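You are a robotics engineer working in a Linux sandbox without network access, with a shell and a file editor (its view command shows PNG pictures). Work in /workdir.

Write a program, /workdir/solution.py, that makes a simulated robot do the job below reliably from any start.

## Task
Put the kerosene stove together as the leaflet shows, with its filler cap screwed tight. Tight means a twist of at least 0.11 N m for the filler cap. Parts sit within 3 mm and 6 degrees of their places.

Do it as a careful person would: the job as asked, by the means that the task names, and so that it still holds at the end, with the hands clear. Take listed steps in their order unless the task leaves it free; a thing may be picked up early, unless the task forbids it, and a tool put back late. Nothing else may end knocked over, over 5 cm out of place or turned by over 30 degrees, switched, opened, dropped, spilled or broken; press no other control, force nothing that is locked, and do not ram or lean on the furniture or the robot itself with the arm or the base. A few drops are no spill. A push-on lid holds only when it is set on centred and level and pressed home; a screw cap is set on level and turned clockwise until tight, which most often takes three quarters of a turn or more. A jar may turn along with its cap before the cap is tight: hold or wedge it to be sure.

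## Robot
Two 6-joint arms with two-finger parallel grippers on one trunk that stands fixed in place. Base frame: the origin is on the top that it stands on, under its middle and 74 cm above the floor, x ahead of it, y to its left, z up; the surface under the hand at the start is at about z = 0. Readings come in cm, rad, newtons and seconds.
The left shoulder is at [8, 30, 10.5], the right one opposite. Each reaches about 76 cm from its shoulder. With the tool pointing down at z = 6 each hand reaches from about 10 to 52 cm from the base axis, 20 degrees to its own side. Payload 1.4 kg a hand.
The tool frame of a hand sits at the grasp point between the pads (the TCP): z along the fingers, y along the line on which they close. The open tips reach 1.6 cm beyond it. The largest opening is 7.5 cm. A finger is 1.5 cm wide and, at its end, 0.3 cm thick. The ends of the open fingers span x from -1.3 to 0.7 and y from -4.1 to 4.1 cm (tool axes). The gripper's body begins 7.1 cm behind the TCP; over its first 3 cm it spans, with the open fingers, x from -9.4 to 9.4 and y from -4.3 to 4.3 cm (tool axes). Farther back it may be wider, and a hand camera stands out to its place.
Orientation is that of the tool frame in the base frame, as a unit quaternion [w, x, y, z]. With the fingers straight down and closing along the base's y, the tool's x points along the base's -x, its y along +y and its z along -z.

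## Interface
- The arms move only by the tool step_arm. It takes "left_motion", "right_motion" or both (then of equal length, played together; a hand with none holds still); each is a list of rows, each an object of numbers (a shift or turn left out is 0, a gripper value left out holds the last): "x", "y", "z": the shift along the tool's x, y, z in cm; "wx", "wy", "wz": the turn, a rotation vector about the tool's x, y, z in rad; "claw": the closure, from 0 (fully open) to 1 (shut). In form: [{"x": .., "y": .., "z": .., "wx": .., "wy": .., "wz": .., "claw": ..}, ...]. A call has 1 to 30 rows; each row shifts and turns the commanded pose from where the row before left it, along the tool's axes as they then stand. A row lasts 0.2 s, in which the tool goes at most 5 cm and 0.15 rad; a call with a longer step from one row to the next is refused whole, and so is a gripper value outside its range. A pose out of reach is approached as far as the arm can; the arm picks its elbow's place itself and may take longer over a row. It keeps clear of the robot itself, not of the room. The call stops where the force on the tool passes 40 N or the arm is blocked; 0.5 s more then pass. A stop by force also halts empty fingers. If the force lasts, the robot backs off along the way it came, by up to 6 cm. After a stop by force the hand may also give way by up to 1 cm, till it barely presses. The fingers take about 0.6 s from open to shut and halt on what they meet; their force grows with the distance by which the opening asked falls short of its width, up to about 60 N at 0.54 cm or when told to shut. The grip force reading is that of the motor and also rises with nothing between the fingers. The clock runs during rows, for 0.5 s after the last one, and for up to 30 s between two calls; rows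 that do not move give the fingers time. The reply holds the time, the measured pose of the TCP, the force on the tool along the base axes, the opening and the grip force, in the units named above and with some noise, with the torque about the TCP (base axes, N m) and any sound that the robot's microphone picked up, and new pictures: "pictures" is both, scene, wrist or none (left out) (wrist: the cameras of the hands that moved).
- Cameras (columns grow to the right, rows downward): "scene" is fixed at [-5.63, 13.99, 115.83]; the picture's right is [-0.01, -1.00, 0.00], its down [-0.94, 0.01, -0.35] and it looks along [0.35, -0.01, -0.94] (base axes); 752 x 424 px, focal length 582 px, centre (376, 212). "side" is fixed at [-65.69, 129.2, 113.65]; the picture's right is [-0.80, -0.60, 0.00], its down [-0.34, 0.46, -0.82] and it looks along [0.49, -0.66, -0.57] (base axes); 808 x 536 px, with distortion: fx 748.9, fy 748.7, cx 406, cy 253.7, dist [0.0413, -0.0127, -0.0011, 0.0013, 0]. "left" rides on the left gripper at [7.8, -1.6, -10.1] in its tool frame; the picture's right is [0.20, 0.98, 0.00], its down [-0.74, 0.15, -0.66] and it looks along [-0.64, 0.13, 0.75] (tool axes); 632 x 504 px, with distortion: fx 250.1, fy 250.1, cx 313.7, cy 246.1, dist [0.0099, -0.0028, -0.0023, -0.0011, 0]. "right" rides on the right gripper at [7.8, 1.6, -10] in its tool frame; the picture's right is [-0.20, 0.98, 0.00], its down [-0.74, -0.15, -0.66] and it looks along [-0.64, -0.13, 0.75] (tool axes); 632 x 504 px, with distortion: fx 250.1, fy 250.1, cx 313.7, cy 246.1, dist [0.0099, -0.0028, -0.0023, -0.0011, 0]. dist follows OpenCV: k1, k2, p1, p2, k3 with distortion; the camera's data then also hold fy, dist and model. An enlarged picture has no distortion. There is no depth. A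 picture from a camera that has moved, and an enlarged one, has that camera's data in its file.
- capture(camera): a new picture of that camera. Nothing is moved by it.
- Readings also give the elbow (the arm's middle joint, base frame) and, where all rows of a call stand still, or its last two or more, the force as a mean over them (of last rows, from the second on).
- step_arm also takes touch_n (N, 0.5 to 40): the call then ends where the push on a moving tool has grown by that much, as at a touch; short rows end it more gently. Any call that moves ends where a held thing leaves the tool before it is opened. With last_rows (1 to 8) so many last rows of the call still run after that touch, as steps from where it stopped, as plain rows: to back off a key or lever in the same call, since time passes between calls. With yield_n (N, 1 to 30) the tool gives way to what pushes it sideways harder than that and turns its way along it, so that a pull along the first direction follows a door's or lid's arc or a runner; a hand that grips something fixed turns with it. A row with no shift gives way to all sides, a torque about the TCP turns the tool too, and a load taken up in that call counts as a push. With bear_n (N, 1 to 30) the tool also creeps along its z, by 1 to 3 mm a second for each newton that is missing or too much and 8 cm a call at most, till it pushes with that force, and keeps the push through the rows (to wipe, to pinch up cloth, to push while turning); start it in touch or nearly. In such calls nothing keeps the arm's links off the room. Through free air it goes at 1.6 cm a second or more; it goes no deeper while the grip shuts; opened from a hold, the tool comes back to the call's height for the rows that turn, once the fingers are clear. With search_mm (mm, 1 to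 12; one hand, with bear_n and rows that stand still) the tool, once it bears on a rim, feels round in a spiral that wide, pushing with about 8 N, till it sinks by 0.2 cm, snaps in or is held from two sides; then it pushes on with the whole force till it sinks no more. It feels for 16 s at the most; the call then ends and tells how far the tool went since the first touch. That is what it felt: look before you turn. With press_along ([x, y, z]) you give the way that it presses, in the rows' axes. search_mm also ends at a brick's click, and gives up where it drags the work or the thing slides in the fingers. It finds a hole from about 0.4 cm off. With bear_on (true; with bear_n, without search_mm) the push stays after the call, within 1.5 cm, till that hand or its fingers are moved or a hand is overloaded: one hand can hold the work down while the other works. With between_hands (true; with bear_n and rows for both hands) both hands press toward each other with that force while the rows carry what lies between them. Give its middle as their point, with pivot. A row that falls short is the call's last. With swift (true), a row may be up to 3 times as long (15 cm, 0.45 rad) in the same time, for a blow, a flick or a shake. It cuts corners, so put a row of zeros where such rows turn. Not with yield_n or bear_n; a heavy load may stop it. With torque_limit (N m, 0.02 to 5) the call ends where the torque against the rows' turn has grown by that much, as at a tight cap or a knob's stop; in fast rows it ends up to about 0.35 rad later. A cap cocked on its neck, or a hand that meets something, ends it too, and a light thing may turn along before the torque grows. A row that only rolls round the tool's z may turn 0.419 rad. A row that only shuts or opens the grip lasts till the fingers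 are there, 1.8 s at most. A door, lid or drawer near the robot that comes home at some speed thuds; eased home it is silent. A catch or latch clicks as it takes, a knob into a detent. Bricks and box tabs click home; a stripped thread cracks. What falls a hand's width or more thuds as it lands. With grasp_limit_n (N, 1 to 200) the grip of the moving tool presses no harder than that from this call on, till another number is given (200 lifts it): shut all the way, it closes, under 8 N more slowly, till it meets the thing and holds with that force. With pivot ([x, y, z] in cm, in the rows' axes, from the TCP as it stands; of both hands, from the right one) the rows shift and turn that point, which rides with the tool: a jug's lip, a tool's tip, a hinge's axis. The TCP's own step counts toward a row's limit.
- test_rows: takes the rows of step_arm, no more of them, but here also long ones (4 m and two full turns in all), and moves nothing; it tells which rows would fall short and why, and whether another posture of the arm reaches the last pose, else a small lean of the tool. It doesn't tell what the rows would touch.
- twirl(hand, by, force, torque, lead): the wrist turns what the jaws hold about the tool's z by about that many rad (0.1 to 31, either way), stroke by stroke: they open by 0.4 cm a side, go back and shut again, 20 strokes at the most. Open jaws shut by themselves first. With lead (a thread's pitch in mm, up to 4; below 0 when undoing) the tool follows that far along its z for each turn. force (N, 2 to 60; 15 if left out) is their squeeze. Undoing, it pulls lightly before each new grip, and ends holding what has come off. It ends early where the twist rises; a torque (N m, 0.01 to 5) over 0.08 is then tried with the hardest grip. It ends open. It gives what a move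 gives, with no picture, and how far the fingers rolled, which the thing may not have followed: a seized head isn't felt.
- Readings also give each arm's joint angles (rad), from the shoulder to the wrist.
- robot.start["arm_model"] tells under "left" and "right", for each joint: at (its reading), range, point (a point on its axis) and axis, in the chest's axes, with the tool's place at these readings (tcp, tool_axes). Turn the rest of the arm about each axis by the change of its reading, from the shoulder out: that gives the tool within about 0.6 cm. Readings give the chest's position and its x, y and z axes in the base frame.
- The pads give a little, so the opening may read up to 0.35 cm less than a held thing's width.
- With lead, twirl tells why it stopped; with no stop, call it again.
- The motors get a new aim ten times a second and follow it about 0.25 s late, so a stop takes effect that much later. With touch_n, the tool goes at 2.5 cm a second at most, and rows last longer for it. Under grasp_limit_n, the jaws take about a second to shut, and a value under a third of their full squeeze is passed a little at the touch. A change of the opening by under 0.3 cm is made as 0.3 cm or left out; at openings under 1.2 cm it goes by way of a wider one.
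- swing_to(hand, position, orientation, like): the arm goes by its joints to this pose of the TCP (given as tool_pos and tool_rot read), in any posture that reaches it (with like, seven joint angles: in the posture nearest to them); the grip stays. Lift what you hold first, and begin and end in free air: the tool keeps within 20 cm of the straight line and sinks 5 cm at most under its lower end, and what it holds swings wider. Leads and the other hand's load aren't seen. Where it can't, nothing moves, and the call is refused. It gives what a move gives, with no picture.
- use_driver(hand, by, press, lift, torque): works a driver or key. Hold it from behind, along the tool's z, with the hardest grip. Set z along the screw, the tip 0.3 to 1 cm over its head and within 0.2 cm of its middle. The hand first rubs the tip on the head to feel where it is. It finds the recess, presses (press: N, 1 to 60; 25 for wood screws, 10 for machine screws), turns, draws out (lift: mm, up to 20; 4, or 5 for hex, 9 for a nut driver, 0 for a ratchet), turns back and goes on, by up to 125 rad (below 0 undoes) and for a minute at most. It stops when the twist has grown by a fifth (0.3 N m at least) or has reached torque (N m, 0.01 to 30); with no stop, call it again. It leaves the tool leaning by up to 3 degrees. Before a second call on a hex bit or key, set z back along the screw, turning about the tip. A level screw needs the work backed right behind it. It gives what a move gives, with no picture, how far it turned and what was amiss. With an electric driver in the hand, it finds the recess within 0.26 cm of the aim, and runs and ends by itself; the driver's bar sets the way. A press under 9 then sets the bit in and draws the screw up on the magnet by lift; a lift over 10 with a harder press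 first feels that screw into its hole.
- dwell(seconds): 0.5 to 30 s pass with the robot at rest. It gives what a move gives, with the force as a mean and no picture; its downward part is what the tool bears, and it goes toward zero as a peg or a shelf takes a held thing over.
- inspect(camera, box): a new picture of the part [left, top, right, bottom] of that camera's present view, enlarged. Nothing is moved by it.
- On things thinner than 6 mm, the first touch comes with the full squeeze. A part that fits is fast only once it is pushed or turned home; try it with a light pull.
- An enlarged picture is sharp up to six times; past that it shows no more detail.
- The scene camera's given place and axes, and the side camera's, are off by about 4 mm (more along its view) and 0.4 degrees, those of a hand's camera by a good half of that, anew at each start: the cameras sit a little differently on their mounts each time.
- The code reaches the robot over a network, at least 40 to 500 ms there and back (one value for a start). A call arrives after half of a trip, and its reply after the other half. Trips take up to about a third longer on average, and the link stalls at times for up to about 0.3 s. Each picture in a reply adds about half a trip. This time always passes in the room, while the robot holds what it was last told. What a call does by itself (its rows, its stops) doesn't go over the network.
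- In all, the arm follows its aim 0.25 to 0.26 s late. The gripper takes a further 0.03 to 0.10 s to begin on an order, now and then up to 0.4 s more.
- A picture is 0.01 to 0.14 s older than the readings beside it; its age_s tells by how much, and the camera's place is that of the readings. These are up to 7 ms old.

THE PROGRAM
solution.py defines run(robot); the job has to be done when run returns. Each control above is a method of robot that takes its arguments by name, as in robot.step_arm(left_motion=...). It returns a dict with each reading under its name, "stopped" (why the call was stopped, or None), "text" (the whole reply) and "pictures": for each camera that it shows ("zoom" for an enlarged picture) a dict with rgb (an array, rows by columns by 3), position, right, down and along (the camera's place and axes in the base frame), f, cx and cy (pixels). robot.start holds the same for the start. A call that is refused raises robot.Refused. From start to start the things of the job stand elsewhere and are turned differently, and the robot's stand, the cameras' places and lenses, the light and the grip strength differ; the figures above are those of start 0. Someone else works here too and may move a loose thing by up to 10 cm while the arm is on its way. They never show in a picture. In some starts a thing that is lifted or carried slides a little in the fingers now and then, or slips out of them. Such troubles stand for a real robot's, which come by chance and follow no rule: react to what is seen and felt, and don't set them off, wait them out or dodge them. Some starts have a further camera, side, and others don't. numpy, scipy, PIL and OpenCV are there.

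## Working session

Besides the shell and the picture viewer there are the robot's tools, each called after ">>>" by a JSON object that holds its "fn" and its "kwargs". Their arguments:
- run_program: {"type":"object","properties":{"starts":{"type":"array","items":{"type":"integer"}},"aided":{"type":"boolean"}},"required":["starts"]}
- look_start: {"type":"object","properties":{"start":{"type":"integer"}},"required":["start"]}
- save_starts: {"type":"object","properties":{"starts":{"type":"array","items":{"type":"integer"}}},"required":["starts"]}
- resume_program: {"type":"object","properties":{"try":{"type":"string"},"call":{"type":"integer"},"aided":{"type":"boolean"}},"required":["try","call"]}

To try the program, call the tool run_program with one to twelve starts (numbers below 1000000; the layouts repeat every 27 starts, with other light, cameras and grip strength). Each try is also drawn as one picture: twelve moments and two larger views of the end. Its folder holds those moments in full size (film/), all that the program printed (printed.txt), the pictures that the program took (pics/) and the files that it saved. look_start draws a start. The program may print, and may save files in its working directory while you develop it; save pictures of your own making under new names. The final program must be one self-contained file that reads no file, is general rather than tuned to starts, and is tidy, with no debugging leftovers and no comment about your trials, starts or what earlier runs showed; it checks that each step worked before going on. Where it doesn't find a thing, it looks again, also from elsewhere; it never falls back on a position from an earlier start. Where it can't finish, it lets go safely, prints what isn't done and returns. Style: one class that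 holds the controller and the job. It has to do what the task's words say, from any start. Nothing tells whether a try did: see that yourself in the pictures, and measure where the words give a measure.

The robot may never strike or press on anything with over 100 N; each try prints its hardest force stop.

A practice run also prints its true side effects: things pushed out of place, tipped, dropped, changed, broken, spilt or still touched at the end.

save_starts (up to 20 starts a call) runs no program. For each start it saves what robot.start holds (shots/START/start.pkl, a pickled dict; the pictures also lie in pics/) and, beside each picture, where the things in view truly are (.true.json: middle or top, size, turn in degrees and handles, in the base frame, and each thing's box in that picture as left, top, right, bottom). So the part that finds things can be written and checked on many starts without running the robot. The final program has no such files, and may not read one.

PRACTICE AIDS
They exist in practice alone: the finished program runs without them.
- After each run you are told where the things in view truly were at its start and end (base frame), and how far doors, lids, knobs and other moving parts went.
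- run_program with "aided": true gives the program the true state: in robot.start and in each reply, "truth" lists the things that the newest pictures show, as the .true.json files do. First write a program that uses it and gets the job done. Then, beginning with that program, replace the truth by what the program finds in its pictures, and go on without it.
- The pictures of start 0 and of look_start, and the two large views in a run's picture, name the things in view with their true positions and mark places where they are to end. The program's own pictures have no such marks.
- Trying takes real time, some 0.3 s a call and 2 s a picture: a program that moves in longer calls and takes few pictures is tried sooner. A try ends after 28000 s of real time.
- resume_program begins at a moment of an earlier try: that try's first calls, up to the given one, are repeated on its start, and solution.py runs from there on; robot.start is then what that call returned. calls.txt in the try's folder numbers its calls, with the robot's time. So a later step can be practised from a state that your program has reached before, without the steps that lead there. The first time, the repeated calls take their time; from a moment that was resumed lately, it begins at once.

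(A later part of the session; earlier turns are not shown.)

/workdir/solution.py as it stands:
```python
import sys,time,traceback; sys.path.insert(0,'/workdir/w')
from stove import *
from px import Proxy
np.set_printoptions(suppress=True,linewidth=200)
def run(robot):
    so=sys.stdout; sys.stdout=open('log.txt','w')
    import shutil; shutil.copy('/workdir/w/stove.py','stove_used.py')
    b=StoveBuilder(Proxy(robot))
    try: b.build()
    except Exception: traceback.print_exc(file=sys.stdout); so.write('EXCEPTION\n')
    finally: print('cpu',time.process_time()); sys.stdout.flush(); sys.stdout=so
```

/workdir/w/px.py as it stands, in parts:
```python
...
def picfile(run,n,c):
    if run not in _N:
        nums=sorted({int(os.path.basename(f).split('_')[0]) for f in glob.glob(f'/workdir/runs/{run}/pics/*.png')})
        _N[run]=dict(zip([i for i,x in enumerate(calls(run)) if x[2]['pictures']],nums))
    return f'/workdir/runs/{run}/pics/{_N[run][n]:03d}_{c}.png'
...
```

```bash
cd /workdir/w; cat seg.sh; cat mk2.py; . ./seg.sh; for s in 54 61 62 64; do echo "#### $s"; grep -n "find support" ../runs/024_start$s/log.txt | head -4 | cut -c1-150; done; seg 024_start61 540 590 | cut -c1-190
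```

```text
seg () 
{ 
    awk -v a=$2 -v b=$3 '{n=substr($1,2)+0} n>=a&&n<=b' ../runs/$1/log.txt | sed 's/  */ /g' | cut -c1-150
}
"""mk2.py RUN: replays with the run's code and saves the state at each set_in with a rough grip (or all with 'all')"""
import sys,importlib.util,pickle,io,contextlib,os
sys.path.insert(0,'/workdir/w')
run=sys.argv[1]
spec=importlib.util.spec_from_file_location('stove',f'/workdir/runs/{run}/stove_used.py'); stove=importlib.util.module_from_spec(spec); sys.modules['stove']=stove; spec.loader.exec_module(stove)
from px import *
def dump(b,name,**k):
    r=b.robot; b.robot=None; c=b.__class__; b.__class__=stove.StoveBuilder
    pickle.dump(dict(b=b,n=r.n,run=run,**k),open(f'/workdir/cases/{name}_{run}_{r.n:03d}.pkl','wb')); b.__class__=c; b.robot=r
old=stove.StoveBuilder.set_in
def set_in(b,job):
    if job.thing.last.any() and job.thing.kind!='wick tube': dump(b,'set',job=job)
    old(b,job)
stove.StoveBuilder.set_in=set_in
spec=importlib.util.spec_from_file_location('sol',f'/workdir/runs/{run}/solution.py'); sol=importlib.util.module_from_spec(spec); spec.loader.exec_module(sol)
B=getattr(sol,'Dropper',stove.StoveBuilder)
s=int(run.split('start')[1]); b=B(Replay(run)); b.rnd=np.random.default_rng(s); b.drops=eval(open('/workdir/w/drops.txt').read()).get(s)
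with contextlib.redirect_stdout(io.StringIO()):
    try: b.build()
    except End as e: pass
print(run,b.robot.n,len(b.robot.L))
#### 54
21:[14]   find support [-0.    0.    0.91  5.32 50.17  0.  ]
23:[14]   find support [-0.   -0.    2.39  1.11 29.1  -0.  ]
25:[14]   find support [ 0.    0.    2.15 22.09 51.86  0.  ]
#### 61
21:[14]   find support [0.   0.   0.58 4.7  8.46 0.  ]
23:[14]   find support [-0.   -0.    2.88 22.04 22.19  0.  ]
25:[14]   find support False
58:[41]   find support [0.   0.   0.58 4.76 8.42 0.  ]
#### 62
21:[14]   find support [-0.    0.    0.01 17.12 66.71  0.  ]
23:[14]   find support [-0.    0.    0.04 17.55 61.42  0.  ]
25:[14]   find support [-0.    0.    0.01 17.05 66.57  0.  ]
692:[527]   find support False
#### 64
21:[14]   find support [-0.   -0.    0.95 35.36 34.27  0.  ]
23:[14]   find support [-0.   -0.    1.17 11.04 -8.47  0.  ]
25:[14]   find support [ 0.    0.    2.12 16.65 12.31  0.  ]
760:[616]   find support [ 0.    0.    1.47 26.85 18.55 -0.  ]
[541] WATCH [-3.9 21.06 15.45]
[542] see plate True share 0.69 shown 0.37 sur 5 rank 0 [-0.02 -0. 0.05 -0.85 -1.31 1.29]
[542] see drum True share 0.65 shown 0.08 sur 1 rank 0 [ 0. 0. -0. -0.14 0.21 -0.01]
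[542] see wide sleeve True share 0.83 shown 0.33 sur 2 rank 0 [-0.01 -0.02 0. -0.24 -0.08 0.07]
[542] see spreader True share 0.73 shown 0.73 sur 1 rank 0 [ 0. -0.01 -0. -0.16 0.01 0.02]
[542] see support True share 0.79 shown 0.33 sur 6 rank 2 [-0.3 -0.07 -0.75 0.56 -1.92 -1.02]
[543] see plate True share 0.72 shown 0.17 sur 2 rank 0 [ 0.01 -0. 0.01 0.1 -0.14 0.11]
[543] see wide sleeve True share 0.84 shown 0.09 sur 0 rank 0 [-0. -0. -0. -0.08 -0.02 0.06]
[543] see support True share 0.90 shown 0.41 sur 2 rank 0 [ 0.12 -0.17 0.02 0.26 0.06 0.31]
[545] miss [ 0.13 0.23 0.71 -6.13 0.58 -7.05]
[546] miss [ 0. -0.07 0.21 -0.15 -0.09 0.77]
[547] miss [-0.01 -0. 0.09 0.1 -0.75 -0.49]
[548] miss [ 0.09 0.03 0.07 0.74 0.78 -0.94]
[549] miss [ 0.05 -0.01 0.04 0.56 0.22 0.42]
[550] dip [-0.05 -0.04 -0.07 -0.02 0.12 -6.75] F [-1.0, -0.3, 3.6]
[551] WRIGGLE [-0.06 -0.3 -0.07 4.92 1.62 -0.65] F [3.6, -0.1, 1.4]
[552] dip [-0.14 -0.26 -0.1 1.77 1.1 -0.63] F [-1.5, 0.9, -1.6]
[553] dip [-0.18 -0.25 -0.03 0.73 1.32 0.28] F [-0.2, -0.5, 3.6]
[556] see plate True share 0.67 shown 0.53 sur 1 rank 0 [ 0.02 -0.01 -0.01 -0.19 -0.22 -0.05]
[556] see wide sleeve True share 0.67 shown 0.20 sur 0 rank 0 [-0. 0.01 0. -0.01 -0.05 -0.06]
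[556] see spreader True share 0.80 shown 0.90 sur 1 rank 0 [-0.01 0.01 0.01 0.11 -0.2 -0.13]
[556] see support True share 0.78 shown 0.78 sur 3 rank 0 [ 0.23 0.06 0.04 0.35 -0.48 0.29]
[556] seated [ 0.23 0.06 0.05 0.29 -0.32 0.22] felt -0.28 True
[556] ===== support right 8.39 tilt 0.65 w 1.12 t 902.8 
[558] check leg rack 0.0 0.0 0.0
[558] check support 0.03 0.75 1.74
[558] TROUBLE the support is not where it was
[573] check tank 0.7 0.41 11.97
[573] check wick rack 0.94 1.0 2.74
[573] check leg rack 0.64 1.0 0.77
[573] see support False share 0.01 shown 1.00 sur 0 rank 0 [-0. 0. -0. 0. 0.01 -0. ]
[573] choose support 0.35
[573] find support False
[575] SEEK support [4.65 8.49 0. ] [-6.1 10.21 22.63]
[575] cand [ 26.1 -87. 0.56] [ 0. -1. 0.] 0.58
[575] cand [ 26.1 -87. 0.56] [0. 1. 0.] 0.47
[575] cand [ 21.9 -12.3 1.88] [0. 0. 1.] 0.55
[575] choose support 0.58
[575] ===== support right 22.19 tilt 2.4 w 4.3 t 934.0 RELAY [33. 13.125]
[578] see support True share 0.38 shown 1.00 sur 13 rank 0 [-0.39 0.34 0.01 -1.34 3.54 11.23]
[578] miss [-0.32 0.04 0.36 -1.35 -6.44 -6.21]
[579] miss [-0.28 -0.3 0.23 0.45 -1.52 4.02]
[580] miss [ 0.15 -0.17 0.17 -3.61 7.18 -11.16]
[581] miss [-0.36 -0.42 0.2 1.26 -2.97 6.32]
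[582] miss [-0.14 -0.31 0.17 -1.54 -0.04 -0.23]
[583] miss [-0.1 -0.29 0.17 -1.65 0.38 -2.91]
[585] miss [ 0.07 0.03 -0.01 1.32 0.56 -2.21]
[586] miss [ 0.04 0.08 -0.02 1.51 0.25 -1.45]
[587] miss [ 0.02 0.1 -0.03 0.97 -0.13 0.02]
[588] width 0.0 43.1 astray [ 0.09 0.02 -0.05 -0.11 0.97 0.12]
[588] TROUBLE the fingers missed the support
```

```bash
cd /workdir/w; cat pv.py; cat > /tmp/a.py <<'E'
import sys; sys.path.insert(0,'/workdir/w')
from px import *
ims=[cv2.imread(picfile(f'024_start{s}',14,'scene')) for s in (54,61,62,64)]
print([i.shape for i in ims])
ims=[cv2.resize(i,(940,530)) for i in ims]
cv2.imwrite('/tmp/m.png',np.vstack([np.hstack(ims[:2]),np.hstack(ims[2:])]))
E
python3 /tmp/a.py; ls ../runs/024_start54/pics | head -20
```

```text
import sys,cv2,numpy as np
from px import *
run=sys.argv[1]; L=calls(run); ims=[]
for n in map(int,sys.argv[2:]):
    for c in L[n][2]['pictures']:
        im=cv2.imread(picfile(run,n,c)); im=cv2.resize(im,(632,504)); cv2.putText(im,f'{n} {c}',(5,20),0,.7,(0,0,255),2); ims.append(im)
while len(ims)%3: ims.append(ims[0]*0)
cv2.imwrite('/tmp/m.png',np.vstack([np.hstack(ims[i:i+3]) for i in range(0,len(ims),3)]))
000_left.json
000_left.png
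000_right.json
000_right.png
000_scene.json
000_scene.png
000_side.json
000_side.png
007_scene.json
007_scene.png
008_zoom.json
008_zoom.png
009_zoom.json
009_zoom.png
010_zoom.json
010_zoom.png
011_zoom.json
011_zoom.png
012_zoom.json
012_zoom.png[ WARN:0@0.045] global loadsave.cpp:275 findDecoder imread_('/workdir/runs/024_start54/pics/016_scene.png'): can't open/read file: check file path/integrity
[ WARN:0@0.083] global loadsave.cpp:275 findDecoder imread_('/workdir/runs/024_start61/pics/016_scene.png'): can't open/read file: check file path/integrity
[ WARN:0@0.112] global loadsave.cpp:275 findDecoder imread_('/workdir/runs/024_start62/pics/016_scene.png'): can't open/read file: check file path/integrity
[ WARN:0@0.151] global loadsave.cpp:275 findDecoder imread_('/workdir/runs/024_start64/pics/016_scene.png'): can't open/read file: check file path/integrity
Traceback (most recent call last):
  File "/tmp/a.py", line 4, in <module>
    print([i.shape for i in ims])
           ^^^^^^^
AttributeError: 'NoneType' object has no attribute 'shape'
```

```bash
cd /workdir/w; sed -n 215,634p src/b_est.py
```

```text
        slopes[:, thing.block] += adjoint(pose)
        return pose, slopes

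    def pose(self, thing, within=None):
        """A thing's pose in base axes or in those of another thing."""
        if within is not None:
            return inverse(self.pose(within)) @ self.pose(thing)
        if thing is None:
            return np.eye(4)
        if thing.arm:
            return tool_pose(self.pose(thing.parent), self.true_joints(thing.arm))
        return self.pose(thing.parent) @ thing.base @ to_pose(self.state[thing.block])

    def known(self, thing):
        return thing is None or (thing.base is not None and self.known(thing.parent))

    def solid_things(self):
        return [thing for thing in self.things if thing.shape and self.known(thing)]

    def family(self, thing):
        """The thing and all that stands in it."""
        return [thing] + [member for child in self.things if child.parent is thing for member in self.family(child)]

    def root(self, thing):
        """The thing that carries this one and itself stands on the table or is held."""
        return self.root(thing.parent) if thing.parent in self.loose else thing

    def lose(self, thing):
        """Forgets a thing's pose, but not the place near which it was."""
        if self.known(thing):
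            thing.last = self.pose(thing)[:3, 3]
        thing.parent = thing.base = thing.seat = thing.lead = None
        thing.views = []

    def relative(self, view, thing):
        """A thing's pose in a view's camera axes, and how the unknowns move it in its own axes."""
        (camera, camera_slopes), (pose, slopes) = self.frame(view.camera), self.frame(thing)
        return inverse(camera) @ pose, adjoint(inverse(pose)) @ (slopes - camera_slopes)

    def hidden(self, view, points, ignored=None):
        """Which of these points in base axes the known things hide in a view."""
        eye, shown = self.pose(view.camera)[:3, 3], np.ones(len(points), bool)
        for thing in self.solid_things():
            if shown.any() and thing is not ignored and not (thing.kind == "arm" and view.camera is not self.scene):
                local = inverse(self.pose(thing))
                shown[shown] = ~hidden_by(thing.shape, apply(local, points[shown]), apply(local, eye))
        return ~shown

    def edges_in_view(self, view, thing, whole=False):
        """Edge points of a thing or of its whole family that nothing hides, in the thing's axes.

        Also gives their share of the points that the thing does not hide itself.
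        """
        camera, own = self.pose(view.camera), inverse(self.pose(thing))
        eye, points, tangents = camera[:3, 3], [], []
        for member in self.family(thing) if whole else [thing]:
            pose = self.pose(member)
            on_edge, along = outline(member.shape, apply(inverse(pose), eye))
            points.append(apply(pose, on_edge))
            tangents.append(along @ pose[:3, :3].T)
        points, tangents = np.vstack(points), np.vstack(tangents)
        ahead = apply(inverse(camera), points)
        facing = ~hidden_by(thing.shape, apply(own, points), apply(own, eye))
        keep = facing & in_picture(view, project(view, ahead)) & (ahead[:, 2] > 2)
        keep[keep] = ~self.hidden(view, points[keep], thing)
        return apply(own, points[keep]), tangents[keep] @ own[:3, :3].T, keep.sum() / max(facing.sum(), 1)

    def match(self, view, thing, whole=False, extra=np.zeros(6)):
        """Fits a thing to a view without changing the estimate; extra is further doubt about its pose."""
        points, tangents, shown = self.edges_in_view(view, thing, whole)
        if len(points) < 12:
            return Record(share=0.0, surprise=0.0, shown=0.0)
        pose, slopes = self.relative(view, thing)
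        spread = slopes @ self.spread @ slopes.T + MODEL_NOISE + self.doubt(thing, extra)
        fit = match_outline(view, pose, spread, points, tangents)
        fit.pose, fit.extra, fit.shown = pose @ to_pose(fit.step), extra, shown
        return fit

    def accept(self, view, thing, fit):
        """Takes a fit into the filter."""
        self.loosen(thing, fit.extra)
        before = self.state.copy()
        for _ in range(3):
            pose, slopes = self.relative(view, thing)
            spread = slopes @ self.spread @ slopes.T + MODEL_NOISE
            step = to_step(inverse(pose) @ fit.pose) + slopes @ (self.state - before)
            self.state = before + self.spread @ slopes.T @ np.linalg.solve(spread, step)
        gain = self.spread @ slopes.T
        self.spread = self.spread - gain @ np.linalg.solve(np.eye(6) + fit.information @ spread, fit.information) @ gain.T
        self.spread = (self.spread + self.spread.T) / 2

    def see(self, view, thing, least=0.4, shown=0.0, whole=False, extras=JOGGED[:1]):
        """Whether the thing shows where it is expected, within one of the extra doubts; if so, the estimate is improved."""
        best = Record(merit=-1.0)
        for rank, extra in enumerate(extras):
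            fit = self.match(view, thing, whole, extra)
            fit.merit = fit.share - 0.14 * rank - 0.006 * max(fit.surprise - 20, 0) if fit.shown > shown else 0.0
            fit.rank = rank
            best = max(best, fit, key=lambda one: one.merit)
            if best.merit > 0.66:
                break
        if best.shown > shown: self.note("  see", thing.kind, best.merit > least, f"share {best.share:.2f} shown {best.shown:.2f} sur {best.surprise:.0f} rank {best.rank}", best.step * 10)
        if best.merit > least:
            self.accept(view, thing, best)
        return best.merit > least

    def note(self, *words):
        print(f"[{self.robot.n if hasattr(type(self.robot), '_put') else ''}]", *[np.round(w, 2) if isinstance(w, (np.ndarray, float)) else w for w in words], flush=True)

    def hand_view(self, arm, point=None, zoom=1.0):
        """A picture from a hand's camera, which may be enlarged around a point in base axes."""
        if zoom < 1.2:
            picture = self.robot.capture(camera=arm.side)["pictures"][arm.side]
        else:
            whole = make_view(self.robot.start["pictures"][arm.side], arm.camera)
            size = np.array(whole.rgb.shape[1::-1])
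            middle, part = project(whole, apply(inverse(self.pose(arm.camera)), point)), size / min(zoom, 6)
            low = np.clip(middle - part / 2, 0, size - part).astype(int)
            box = [*low.tolist(), *(low + part).astype(int).tolist()]
            picture = self.robot.inspect(camera=arm.side, box=box)["pictures"]["zoom"]
        view = make_view(picture, arm.camera)
        view.blocked = np.logical_or(*(finger_mask(view, self.pose(one.hand, arm.camera), one.opening) for one in self.arms))
        return view

    def see_fingers(self, view, arm):
        """The fingers' outline tells how the camera sits on the hand."""
        shape = finger_shape(arm.opening)
        pose, slopes = self.relative(view, arm.hand)
        fit = match_outline(view, pose, slopes @ self.spread @ slopes.T + MODEL_NOISE, shape.points, shape.tangents)
        self.note("fingers", fit.share, fit.surprise, fit.step * 10)
        if fit.share > 0.6:
            fit.pose, fit.extra, fit.information = pose @ to_pose(fit.step), np.zeros(6), 0.2 * fit.information
            self.accept(view, arm.hand, fit)

    def unsure(self, view, thing):
        """How far off a thing may be, as seen from a camera."""
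        slopes = self.relative(view, thing)[1][3:]
        return np.sqrt(np.trace(slopes @ self.spread @ slopes.T))

    def near(self, view, reach):
        """The things that stand on the table within reach of a camera, the largest first."""
        eye = self.pose(view.camera)[:3, 3]
        return sorted((thing for thing in self.loose if thing.parent is None and self.known(thing) and not self.is_lying(thing)
                       and length(self.pose(thing)[:3, 3] - eye) < reach + thing.shape.radius), key=lambda one: -one.shape.radius)

    def see_around(self, view, unsure=0.15):
        """Improves the estimates of the things on the table near the camera that are not known well; gives those seen."""
        return [thing for thing in self.near(view, 42) if self.unsure(view, thing) > unsure
                and self.see(view, thing, 0.55, shown=0.2 if thing is self.tank else 0.5, whole=True)]

    def has_gone(self, view, thing):
        """Whether a view that should show a thing well does not show it."""
        fit = self.match(view, thing, True, JOGGED[1])
        self.note("  check", thing.kind, fit.share, fit.shown, fit.surprise)
        return fit.shown > 0.3 and fit.share < 0.3

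    # ------------------------------------------------------------ finding things

    def scene_view(self):
        """The scene camera's picture, pieced together from enlarged parts."""
        picture = self.robot.capture(camera="scene")["pictures"]["scene"]
        height, width = picture["rgb"].shape[:2]
        view = make_view(picture, self.scene)
        view.rgb, view.blocked = np.zeros((3 * height, 3 * width, 3), np.uint8), np.zeros((3 * height, 3 * width), bool)
        view.focal, view.centre, view.dist = 3 * view.focal, 3 * view.centre + 1, None
        for column, row in product(range(3), repeat=2):
            left, top = int(column * 0.33 * width), int(row * 0.33 * height)
            box = [left, top, left + int(0.34 * width), top + int(0.34 * height)]
            tile = make_view(self.robot.inspect(camera="scene", box=box)["pictures"]["zoom"], self.scene)
            scale = view.focal / tile.focal
            cv2.warpAffine(tile.rgb, np.c_[np.diag(scale), view.centre - scale * tile.centre], view.rgb.shape[1::-1],
                           view.rgb, cv2.INTER_LINEAR, cv2.BORDER_TRANSPARENT)
        return view

    def learn_table(self, view):
        """Notes the colour and extent of the table, and where the leaflet stands."""
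        rgb = edge_map(view, self.pose(view.camera), 0)[1].astype(np.float32) + 4
        middle = rgb[np.ix_(abs(MAP_Y) < 40, abs(MAP_X - 30) < 25)].reshape(-1, 3)
        tint = np.log(cv2.blur(rgb, (3, 3)) / np.median(middle[middle[:, 0] > middle[:, 1]], 0))
        wooden = (tint.max(-1) - tint.min(-1) < 0.28) & (tint.mean(-1) > -1)
        wooden = cv2.morphologyEx(wooden.astype(np.uint8), cv2.MORPH_OPEN, np.ones((7, 7), np.uint8))
        _, labels, sizes, _ = cv2.connectedComponentsWithStats(wooden)
        largest = np.argwhere(labels == 1 + sizes[1:, cv2.CC_STAT_AREA].argmax())[:, ::-1]
        self.table = np.zeros_like(wooden)
        cv2.fillConvexPoly(self.table, cv2.boxPoints(cv2.minAreaRect(largest.astype(np.int32))).astype(np.int32), 1)
        self.find_leaflet(view, np.clip(tint[..., 2], 0, 0.7) * (tint[..., 0] > -0.25) * self.table)

    def find_leaflet(self, view, paper):
        """The leaflet's foot is a straight border between paper and wood, with wood at both ends."""
        coarse = cv2.resize(paper, None, fx=0.5, fy=0.5, interpolation=cv2.INTER_AREA)
        found = []
        for yaw in np.radians(np.arange(-90, 90, 3)):
            kernel = np.zeros((113, 113), np.float32)
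            for weight, x0, x1, y0, y1 in ((3, 0.3, 2.5, -20.7, 20.7), (-2, -2.5, -0.3, -20.7, 20.7),
                                           (-1, 0, 2, 21.5, 25), (-1, 0, 2, -25, -21.5)):
                spots = apply(turn(2, yaw), [(x0, y0, 0), (x1, y0, 0), (x1, y1, 0), (x0, y1, 0)])[:, :2] / MAP_STEP / 2 + 56
                strip = cv2.fillConvexPoly(np.zeros_like(kernel), np.round(spots * 8).astype(np.int32), 1, shift=3)
                kernel += weight * strip / strip.sum()
            merit = cv2.filter2D(coarse, -1, kernel, borderType=cv2.BORDER_CONSTANT)
            row, column = np.unravel_index(merit.argmax(), merit.shape)
            found.append((merit.max(), planar(MAP_X[2 * column], MAP_Y[2 * row], yaw)))
        poses = [pose for _, pose in sorted(found, key=lambda one: -one[0])[:8]]
        self.choose(view, self.leaflet, [(None, pose, (0, 0, 0.02, 0.5, 0.8, 0)) for pose in poses], 0)

    def free_room(self, ignored=()):
        """Map of the distance from each place well within the table to the nearest known thing."""
        free = np.ones_like(self.table)
        for other in self.solid_things():
            if other not in ignored and other.kind != "arm" and other.parent is None:
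                for piece in other.shape.pieces:
                    paint(free, apply(self.pose(other), piece), 0)
        within = cv2.distanceTransform(self.table, cv2.DIST_L2, 3) * MAP_STEP > 4
        return cv2.distanceTransform(free, cv2.DIST_L2, 3) * MAP_STEP * within

    def family_edges(self, thing):
        """Edge points and their directions of a thing and all that stands in it, in its axes, and the large parts' heights."""
        self.put(thing, None, np.eye(4))
        members = [(member.shape, self.pose(member)) for member in self.family(thing)]
        thing.base = None
        return (np.vstack([apply(pose, shape.points) for shape, pose in members]),
                np.vstack([shape.tangents @ pose[:3, :3].T for shape, pose in members]),
                [pose[2, 3] + shape.height for shape, pose in members[1:] if shape.radius > 5])

    def standing(self, view, thing):
        """Likely poses of a thing that stands on the table."""
        levels, period, room = SOUGHT[thing.kind]
        points, tangents, tops = self.family_edges(thing)
        layers = []
        for level in [*levels, *tops]:
            chosen = np.flatnonzero((abs(points[:, 2] - level) < 0.06) & (abs(tangents[:, 2]) < 0.1))
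            chosen = chosen[::len(chosen) // 80 + 1]
            if len(chosen):
                field, rgb = edge_map(view, self.pose(view.camera), level)
                layers.append((field, points[chosen], tangents[chosen]))
        merit, yaws = turning_merit(layers, np.arange(0, period or 0.001, 0.45 / thing.shape.radius))
        if thing.kind == "support":
            merit *= darkness(rgb)
        poses = peaks(merit * (self.free_room() > room), yaws, 12)
        if thing in (self.tank, self.plate):
            return [best_turn(view, self.pose(view.camera), pose, points, tangents) for pose in poses[:3]]
        return poses

    def lying(self, view, thing):
        """Likely poses of a thing that lies on the table."""
        rest = LYING[thing.kind]
        frame = make_shape(lines=frame_lines(*apply(rest, thing.shape.hull).max(0)[:2], 0), spacing=0.4)
        field, rgb = edge_map(view, self.pose(view.camera), rest[2, 3])
        merit, yaws = turning_merit([(field, frame.points, frame.tangents)], np.arange(0, np.pi, 0.45 / frame.radius))
        if thing.kind == "support":
            merit *= darkness(rgb)
        return [pose @ turn(2, end) @ rest for pose in peaks(merit * (self.free_room() > 1), yaws, 8) for end in (0, np.pi)]

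    def metal_view(self, view):
        """A view to keep, which shows the hues of steel and brass and the edges, and leaves out the known grey things."""
        camera = self.pose(view.camera)
        greys = [apply(inverse(camera) @ self.pose(thing), piece) for thing in self.solid_things()
                 if thing not in (self.tank, self.plate, self.wick_rack, self.leg_rack) for piece in thing.shape.pieces]
        kept = Record(**vars(view))
        kept.camera = Record(**{**vars(self.trunk), "base": camera})
        kept.blocked = view.blocked | silhouette(view, greys)
        bare = np.insert(MAP_PLACES[self.free_room() > 1][::41], 2, 0, 1)
        wood = project(view, apply(inverse(camera), bare[~self.hidden(view, bare)]))
        kept.rgb = np.dstack([metal_hues(view.rgb, np.vstack([view.centre, wood[in_picture(kept, wood)]])),
                              cv2.GaussianBlur(edge_field(*gradients(view.rgb), 0.02), (0, 0), 1)])
        return kept

    def rod_evidence(self, view, kind, middles, axes):
        """How strongly a metal view speaks for (up to 1) or against rods with these middles and axes.

        An upright leg mirrors the table, so it is known by its edges and not by its hue.
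        """
        heights, radii, hues = RODS[kind].T
        camera = self.pose(view.camera)
        rays = unit(camera[:3, 3] - middles)
        across = np.cross(axes, rays)
        marks = middles[:, None] + (heights - SHAPES[kind].height / 2)[:, None] * axes[:, None]
        aside = np.c_[0 * radii, radii * 0.55, radii * -0.55, radii + 0.3, -radii - 0.3, radii, -radii]
        pixels = project(view, apply(inverse(camera), marks[:, :, None] + aside[..., None] * unit(across)[:, None, None]))
        found = pick_pixels(view.rgb, pixels.reshape(len(axes), -1, 2)).reshape(*pixels.shape[:-1], 4)
        hue = np.where(hues[:, None], found[..., 1], found[..., 0])
        scores = hue[..., :3].mean(-1) * (1.7 - hue[..., 3:5].max(-1)) - 0.7
        mirrors = (axes[:, 2] > 0.9) & (kind == "leg")
        normals = doubled(unit(pixels[mirrors, :, 5:6] - pixels[mirrors, :, 6:]))
        scores[mirrors] = 2 * np.maximum((found[mirrors, :, 5:, 2:] * normals).sum(-1).min(-1), 0) - 0.5
        shown = in_picture(view, pixels[:, :, 0])
        shown[shown] = ~self.hidden(view, (marks + 0.5 * rays[:, None])[shown])
        return (scores * shown).mean(1) * length(across)

    def ground(self, points):
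        """The points of the table, or of the low things on it, that lie in plumb with these."""
        columns = points[:, None] * (1, 1, 0) + np.outer(np.arange(9, -0.05, -0.1), (0, 0, 1))
        gaps = self.clearance(np.insert(columns, 3, 0.05, -1)[:, :, None], [arm.body for arm in self.arms], 0.0)
        return columns[np.arange(len(points)), (gaps < 0).argmax(1)]

    def rod_unrest(self, kind, middles, axes):
        """How far the two halves of rods with these middles and axes are from resting on something."""
        points = middles[:, None, None] + np.linspace(-0.48, 0.48, 20).reshape(2, 10, 1) * SHAPES[kind].height * axes[:, None, None]
        gaps = self.clearance(np.insert(points, 3, SHAPES[kind].radius, -1), [arm.body for arm in self.arms], 0.0)
        return np.minimum(abs(gaps), 1.5).sum(1)

    def rod_guesses(self, view, kind):
        """Middles and axes of rods that would lie over the slim patches of their hue in a metal view."""
        camera, radius, count = self.pose(view.camera), SHAPES[kind].radius, 4000
        hues, seen = map(to_map, from_above(view, camera, radius))
        hue = hues[..., int(RODS[kind][0, 2])]
        slim = cv2.blur(cv2.morphologyEx(hue, cv2.MORPH_TOPHAT, np.ones((11, 11), np.uint8)), (3, 3)) * seen * self.table
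        odds = slim.ravel().astype(float) ** 4 + 1e-9
        middles = np.insert(self.random.choice(MAP_PLACES.reshape(-1, 2), count, p=odds / odds.sum()), 2, radius, 1)
        rises = self.random.exponential(3.0, count) * (self.random.random(count) < 0.6)
        middles += (camera[:3, 3] - middles) * rises[:, None] / camera[2, 3]
        pitches = self.random.normal(0, 2 * rises / SHAPES[kind].height)
        return middles, np.c_[(*polar(np.cos(pitches), self.random.uniform(0, 2 * np.pi, count)), np.sin(pitches))]

    def fit_rod(self, thing, middles, axes):
        """Improves guesses at a fallen rod by all the views of it; gives the best pose and each view's evidence for it."""
        half, radius, eye = thing.shape.height / 2, thing.shape.radius, self.pose(thing.views[0].camera)[:3, 3]
        for jitter in np.geomspace(0.8, 0.06, 10):
            evidence = np.array([self.rod_evidence(view, thing.kind, middles, axes) for view in thing.views])
            costs = 0.07 * self.rod_unrest(thing.kind, middles, axes) + 0.003 * length(middles - thing.last) - evidence.sum(0)
            best = np.repeat(costs.argsort()[:25], 30)
            ends = middles[best[0]] + np.outer((-half, half), axes[best[0]])
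            steps = self.random.normal(0, jitter, (2, len(best), 4)) * (np.arange(len(best))[:, None] % 30) / 30
            steps = steps[..., :3] + 3 * steps[..., 3:] * unit(eye - middles[best])
            middles, axes = middles[best] + steps[0], unit(axes[best] + steps[1] / half)
            axes[2::3] *= -1
        ends[ends[:, 2] < radius + 0.45, 2] = radius
        return rod_pose(*ends), evidence[:, best[0]]

    def find_rod(self, view, thing):
        """Seeks a rod in this view and the earlier ones; it counts as found once views from several sides agree."""
        seats, middle = self.free_seats(thing), (0, 0, thing.shape.height / 2)
        holes = {hole: self.pose(hole.parent) @ hole.pose for hole in seats + self.free_holes(thing)}
        feet = np.vstack([self.ground(self.random.normal(thing.last, 4, (1500, 3)))] + [pose[:3, 3] for pose in holes.values()])
        thing.views = thing.views[-3:] + [self.metal_view(view)]
        guesses = [self.rod_guesses(one, thing.kind) for one in thing.views] + [(feet + middle, 0 * feet + (0, 0, 1))]
        pose, evidence = self.fit_rod(thing, *map(np.vstack, zip(*guesses)))
        thing.lead = apply(pose, middle) if evidence.sum() > 0.3 else None
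        self.note("  rod", thing.kind, apply(pose, middle), pose[:3, 2], evidence)
        if len(evidence) < 3 or np.sum(evidence > 0.2) < 2 or evidence.sum() < 0.7:
            return False
        for hole, place in holes.items():
            if lean(pose) < 0.2 and length((apply(pose, middle) - apply(place, middle)) / (1, 1, 3)) < 0.9:
                self.put(thing, hole.parent, hole.pose, ASKEW[1] / 2)
                thing.seat = hole if hole in seats else None
                return True
        self.put(thing, None, shift(*self.ground(apply(pose, [middle]))[0]) if lean(pose) < 0.1 else pose, FALLEN)
        return True

    def see_rod(self, view, thing):
        """Adds a view of a lying rod to the earlier ones; tells whether it bears them out."""
        before, thing.base = self.pose(thing), None
        thing.views = thing.views[-3:] + [self.metal_view(view)]
        pose, evidence = self.fit_rod(thing, apply(before, [(0, 0, thing.shape.height / 2)]), before[None, :3, 2])
        self.put(thing, None, pose, FALLEN)
        self.note("  see rod", self.miss(thing, before), evidence)
        return evidence[-1] > -0.15 and length(self.miss(thing, before) * (4, 4, 4, 1, 1, 1)) < 2

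    def see_reversed(self, view, thing):
        """Whether a held rod fits a view much better with its ends swapped; if so, the estimate is mended."""
        base, pose = thing.base, self.pose(thing, thing.parent) @ shift(z=thing.shape.height) @ turn(0, np.pi)
        share = self.match(view, thing, extra=SLID[1]).share
        thing.base = pose @ inverse(to_pose(self.state[thing.block]))
        is_reversed = self.match(view, thing, extra=SLID[1]).share > share + 0.18
        thing.base = base
        if is_reversed:
            self.put(thing, thing.parent, pose, SLID[1])
        return is_reversed

    def choose(self, view, thing, places, least):
        """Takes the one of these places (parent, pose, doubts) at which a thing fits the view best, if well enough."""
        best = Record(merit=-1.0)
        for place in places:
            self.put(thing, *place)
            fit = self.match(view, thing, whole=True)
            fit.place, fit.merit = place, fit.share * min(1, fit.shown * (1.3 if place[2] is FALLEN else 2.5))
            if thing.last.any() and fit.merit > 0.45: self.note("   cand", (self.pose(thing) @ shift(z=thing.shape.height / 2))[:3, 3], self.pose(thing)[:3, 2], float(fit.merit))
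            best = max(best, fit, key=lambda one: one.merit)
            if place[2] is ON_TABLE and (best.merit > 0.75 or (best.merit > 0.6 and best.merit > 2 * fit.merit)):
                break
        self.note("  choose", thing.kind, best.merit)
        if best.merit <= least:
            thing.parent = thing.base = None
            return False
        self.put(thing, *best.place)
        self.accept(view, thing, best)
        return True

    def find(self, view, thing):
        """Seeks a thing in a view: in a seat that it was over, fallen over or standing on the table."""
        if thing.kind in RODS:
            return self.find_rod(view, thing)
        seats = [seat for seat in self.free_seats(thing) if thing is not self.cap
                 and length((self.pose(seat.parent) @ seat.pose)[:2, 3] - thing.last[:2]) < 2]
        places = [(seat.parent, seat.pose, ASKEW[1]) for seat in seats if view.camera is not self.scene or thing.shape.radius > 2.5]
        if thing.kind in LYING and thing.last.any():
            places += [(None, pose, FALLEN) for pose in self.lying(view, thing)]
        places += [(None, pose, ON_TABLE) for pose in self.standing(view, thing)]
        found = self.choose(view, thing, places, 0.33 if thing.shape.radius > 5 else 0.5)
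        thing.seat = next((seat for seat in seats if thing.base is seat.pose and self.sits(thing, seat.pose)), None)
        return found

    def is_lying(self, thing):
        return thing.kind in LYING and thing.parent is None and self.pose(thing)[2, 2] < 0.5

    def sits(self, thing, place):
        """Whether a thing is upright and at a place given in its parent's axes."""
        astray = to_step(inverse(place) @ self.pose(thing, thing.parent))
        return length(astray[:2]) < 0.09 and length(astray[3:]) < 0.4

    def free_seats(self, thing):
        """The empty seats of the leaflet's step that a thing belongs to."""
        return [seat for parts, seats in self.steps for seat in seats
                if thing in parts and self.known(seat.parent) and all(part.seat is not seat for part in parts)]

    def free_holes(self, thing):
        """The empty holes of the rack that a thing belongs in."""
        racks = (self.wicks, self.wick_rack, WICK_RACK_HOLES), (self.legs, self.leg_rack, LEG_RACK_HOLES)
        return [make_seat(rack, shift(*hole), rack.shape.height, RACK_FLOOR)
                for parts, rack, holes in racks for hole in holes if thing in parts and self.known(rack)
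                and all(length(self.pose(part, rack)[:2, 3] - hole) > 1 for part in self.family(rack)[1:])]
```

```bash
cd /workdir/w; cat > /tmp/a.py <<'E'
import sys; sys.path.insert(0,'/workdir/w')
from px import *
ims=[cv2.imread(f'/workdir/runs/024_start{s}/pics/007_scene.png') for s in (54,61,62,64)]
ims=[cv2.resize(i,(940,530)) for i in ims]
cv2.imwrite('/tmp/m.png',np.vstack([np.hstack(ims[:2]),np.hstack(ims[2:])]))
E
python3 /tmp/a.py; for s in 54 61 62 64; do grep -E "^\[14\].*support" ../runs/024_start$s/log.txt | tr '\n' ' ' | sed 's/  */ /g'; echo; done; cat cs.py
```

```text
[14] choose support 0.73 [14] find support [-0. 0. 0.91 5.32 50.17 0. ] [14] choose support 0.71 [14] find support [-0. -0. 2.39 1.11 29.1 -0. ] [14] choose support 0.7 [14] find support [ 0. 0. 2.15 22.09 51.86 0. ] 
[14] choose support 0.81 [14] find support [0. 0. 0.58 4.7 8.46 0. ] [14] choose support 0.81 [14] find support [-0. -0. 2.88 22.04 22.19 0. ] [14] choose support 0.38 [14] find support False 
[14] choose support 0.81 [14] find support [-0. 0. 0.01 17.12 66.71 0. ] [14] choose support 0.79 [14] find support [-0. 0. 0.04 17.55 61.42 0. ] [14] choose support 0.81 [14] find support [-0. 0. 0.01 17.05 66.57 0. ] 
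[14] choose support 0.75 [14] find support [-0. -0. 0.95 35.36 34.27 0. ] [14] choose support 0.69 [14] find support [-0. -0. 1.17 11.04 -8.47 0. ] [14] choose support 0.69 [14] find support [ 0. 0. 2.12 16.65 12.31 0. ] 
from dbg import *
import io,contextlib
_L={}
def case(name,kind='find',batch='019'):
    s,n=name.split('_'); d=pickle.load(open(f'/workdir/cases/{kind}_{batch}_start{s}_{n}.pkl','rb')); b=d['b']; run,n=d['run'],d['n']
    L=_L.setdefault(run,None) or calls(run); _L[run]=L
    i=max(k for k in range(n+1) if L[k][0]=='capture' and L[k][1]['camera']=='scene')
    d['truth']=L[i][2].get('truth',[])
    if kind=='plan' or d['camera'] is b.scene:
        b.robot=R8([(L[k][0],L[k][1],fill(run,k,L[k][2])) for k in [0]+list(range(i,i+10))]); v=b.scene_view()
    else:
        v=make_view(list(fill(run,n,L[n][2])['pictures'].values())[0],d['camera']); v.blocked=d['blocked']
    b.robot=None; d['view']=v
    return Record(**d)
def odd(c,kind):
    k={'leg':'stove leg','narrow sleeve':'narrow burner sleeve'}.get(kind,kind)
    return [t for t in c.truth if t['name']==k and (t['tilt']>8 or 1.2<t['foot_top_z'][0]<5)]
def crop(c,things,at,half,size=330,label=''):
    b,v=c.b,c.view; P=apply(inverse(b.pose(v.camera)),at); u=project(v,P); r=half*v.focal[0]/max(P[2],5); k=size/2/r
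    M=np.array([[k,0,size/2-k*u[0]],[0,k,size/2-k*u[1]]]); im=cv2.warpAffine(v.rgb[...,::-1].copy(),M,(size,size),flags=cv2.INTER_CUBIC)
    for t in things:
        Q,_,_=b.edges_in_view(v,t)
        for w in project(v,apply(b.pose(t,v.camera),Q))@M[:,:2].T+M[:,2]: cv2.circle(im,(int(w[0]*8),int(w[1]*8)),6,(0,0,255),-1,cv2.LINE_AA,3)
        w=project(v,apply(b.pose(t,v.camera),(0,0,t.shape.height+.5)))@M[:,:2].T+M[:,2]; cv2.circle(im,(int(w[0]),int(w[1])),3,(255,128,0),-1)
    cv2.putText(im,label,(3,14),0,.5,(255,255,255),1,cv2.LINE_AA); return im
def grid(ims,cols):
    ims=ims+[0*ims[0]]*(-len(ims)%cols); cv2.imwrite('/tmp/m.png',np.vstack([np.hstack(ims[i:i+cols]) for i in range(0,len(ims),cols)]))
if __name__=='__main__':
    ims=[]
    for name in sys.argv[1:]:
        c=case(name); b,t=c.b,c.thing; o=io.StringIO(); t0=time.time()
        with contextlib.redirect_stdout(o): ok=b.find(c.view,t)
        tr=sorted(odd(c,t.kind),key=lambda x:length(x['centre']-t.last)); mid=(b.pose(t)@shift(z=t.shape.height/2))[:3,3] if ok else None
        at=np.array(tr[0]['centre']) if tr else mid if ok else t.last
        if ok and tr: x=min(tr,key=lambda x:length(x['centre']-mid)); at=np.array(x['centre']) if length(x['centre']-mid)<4 else at
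        print(name,t.kind,c.by,ok,mid,o.getvalue().split()[-1],[(x['centre'],x['tilt']) for x in tr],'%.0fs'%(time.time()-t0))
        ims.append(crop(c,[t]*ok,at,t.shape.height*.55+2.5,label=name))
    grid(ims,6)
```

View /tmp/m.png

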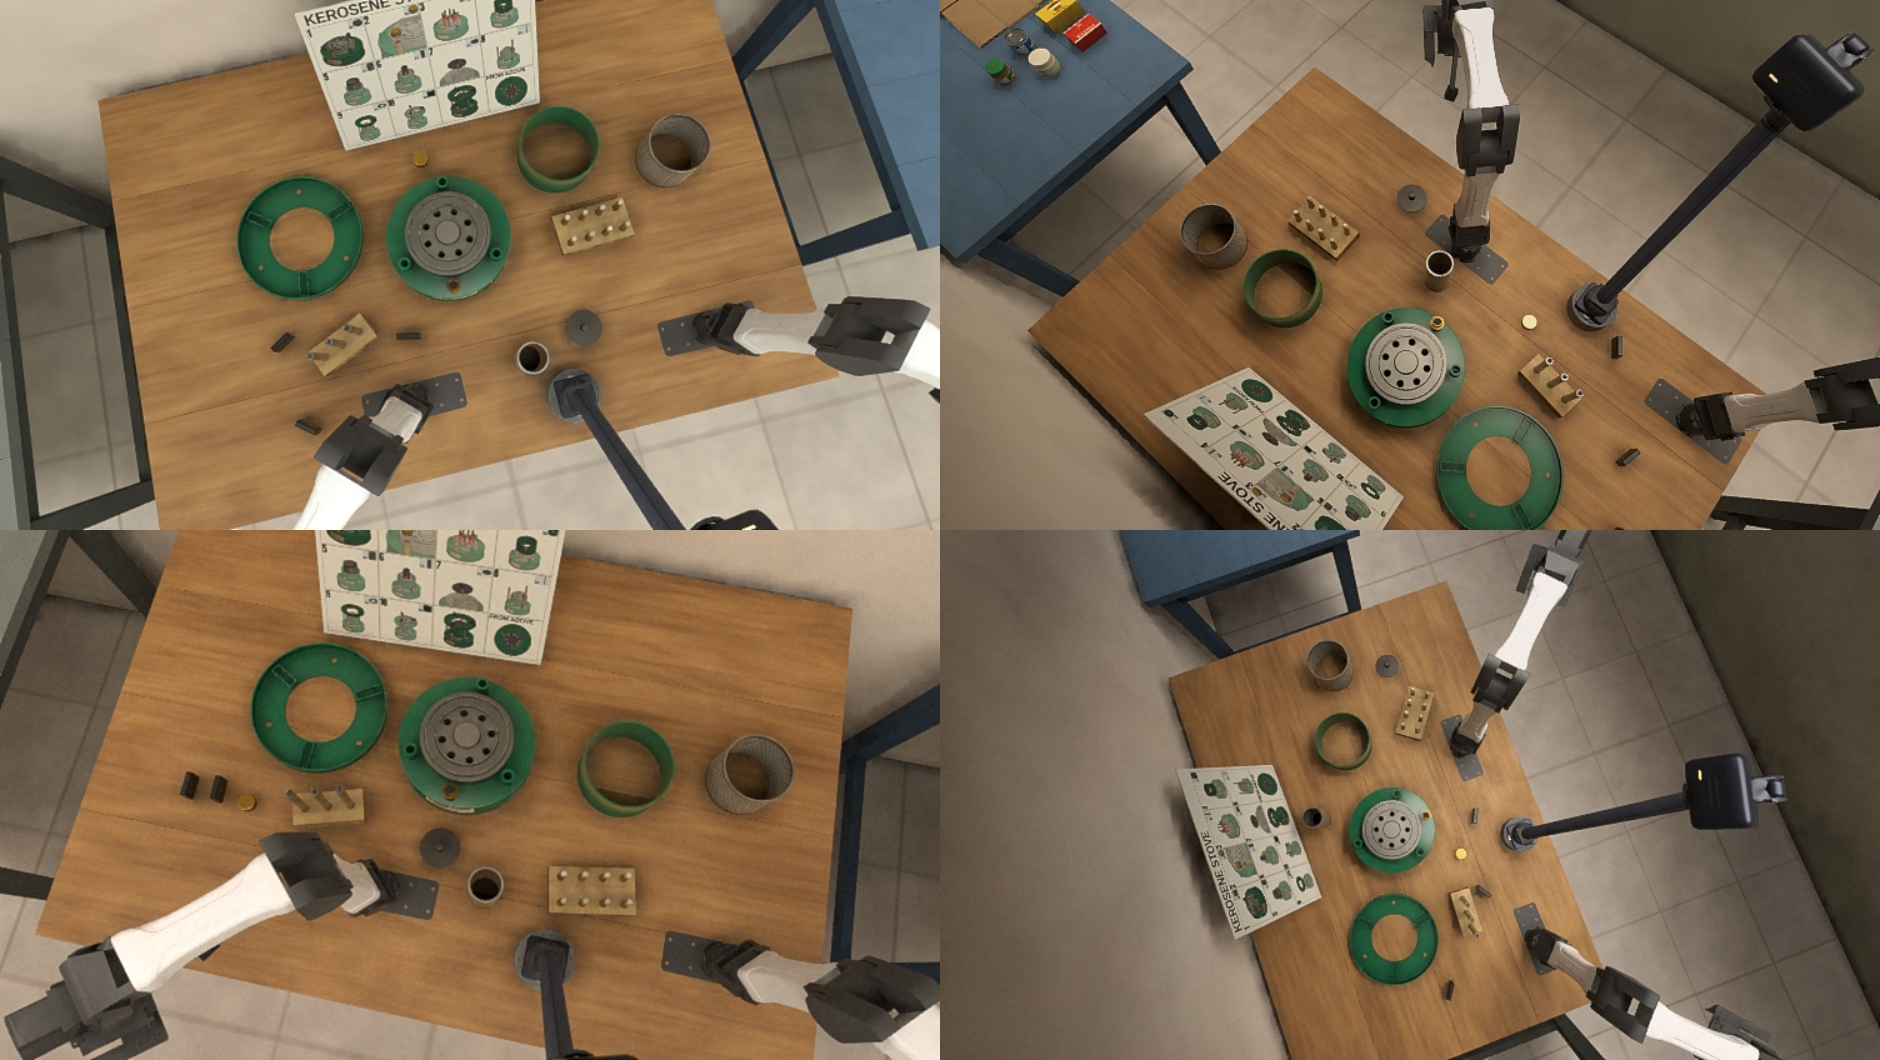

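```bash
cd /workdir/w; . ./seg.sh; seg 024_start64 483 500 | grep -v "see \(plate\|drum\|wide\|narrow\|spreader\|leg\|tank\)"; echo ...; seg 024_start64 590 630 | grep -v check | head -40; grep -n "capture\|inspect" ../runs/024_start64/calls.txt | awk -F: '$1>588 && $1<620' | cut -c1-80
```

```text
[483] see support True share 0.70 shown 1.00 sur 5 rank 0 [ 0. -0.01 -0.14 0.31 -0.53 0.28]
[484] miss [-0.03 0.04 0.08 -1.04 1.42 -0.51]
[485] miss [-0.1 -0.02 0.04 0.63 -0.1 0.1 ]
[486] width 1.12 56.1 astray [-0.05 0.1 -0.01 0.27 -0.49 -0.33]
[487] lifted 1.5 1.95 1.12
[489] see support True share 0.87 shown 0.38 sur 3 rank 0 [ 0.05 0.02 -0.02 -0.48 0.36 -0.75]
[491] see support True share 0.77 shown 0.44 sur 1 rank 0 [ 0.01 -0.03 -0.01 -0.32 0.18 0.1 ]
[491] miss [-0.06 0.02 0.06 0.05 0.87 -2.46]
[492] miss [-0.06 -0.01 -0.01 0.46 0.3 -1.4 ]
[493] dip [-0.08 -0.11 -0.01 -1.41 -3.01 -6.73] F [0.2, -1.1, 2.4]
[494] WRIGGLE [-0.16 -0.02 -0.05 -1.28 -1.55 -7.18] F [3.3, 1.0, 3.6]
[495] dip [-0.18 -0.01 -0.05 -2.63 -3.21 -3.18] F [4.5, 0.6, 4.9]
[496] dip [-0.12 -0.12 -0.02 -1.72 -2.52 2.28] F [0.8, 0.2, 3.2]
[499] see support True share 0.68 shown 0.79 sur 9 rank 1 [ 0.24 -0.96 0.05 -2.24 0.65 3.57]
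[499] seated [ 0.24 -0.95 0.04 -2.17 0.62 3.49] felt -2.28 True
[499] TROUBLE the support does not sit in its place
...
[591] see plate True share 0.76 shown 0.56 sur 1 rank 0 [-0.01 -0.02 -0.02 -0.31 -0.04 0.35]
[591] see wide sleeve True share 0.52 shown 0.20 sur 1 rank 0 [ 0.01 0. 0. -0.19 0.11 -0.1 ]
[591] see spreader True share 0.73 shown 1.00 sur 1 rank 0 [ 0.01 -0. 0. -0.11 0.22 -0.02]
[591] see support True share 0.46 shown 0.76 sur 12 rank 0 [ 0.25 0.01 -0.01 0.55 0. 3.11]
[591] seated [ 0.25 0. -0.01 0.48 -0.01 2.96] felt -0.37 True
[591] ===== support right 9.59 tilt 0.65 w 4.3 t 1041.7 
[598] see leg rack True share 0.94 shown 0.79 sur 0 rank 0 [-0.01 0. -0.01 -0.26 -0.04 -0.49]
[598] see support True share 0.82 shown 1.00 sur 10 rank 0 [ 0.02 -0.01 -0.32 0.86 0.58 -0.05]
[599] miss [-0. -0.01 -0.19 2.07 0.8 2.09]
[600] miss [-0.15 0.09 -0.11 0.22 -0.72 -0.02]
[601] width 1.14 56.1 astray [ 0.2 0.06 0.01 -0.25 -0.7 0.01]
[601] TROUBLE the fingers missed the support
[616] cand [27. 18.6 1.88] [0. 0. 1.] 0.55
[616] cand [ -3. -44.4 1.88] [0. 0. 1.] 0.53
[616] choose support 0.55
[616] find support [ 0. 0. 1.47 26.85 18.55 -0. ]
[616] TROUBLE no way to take the support to its place
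[626] TROUBLE no way to take the support to its place
591:591 1041.9 s capture
596:596 1061.6 s capture
598:598 1063.7 s capture
602:602 1068.2 s capture
607:607 1082.5 s capture
608:608 1082.8 s inspect
609:609 1083.1 s inspect
610:610 1083.5 s inspect
611:611 1083.8 s inspect
612:612 1084.1 s inspect
613:613 1084.5 s inspect
614:614 1084.8 s inspect
615:615 1085.1 s inspect
616:616 1085.4 s inspect
617:617 1086.6 s capture
618:618 1086.9 s inspect
619:619 1087.4 s inspect
```

```bash
cd /workdir/w; python3 pv.py 024_start64 499 591 596 598 602 607
```

```text
(no output)
```

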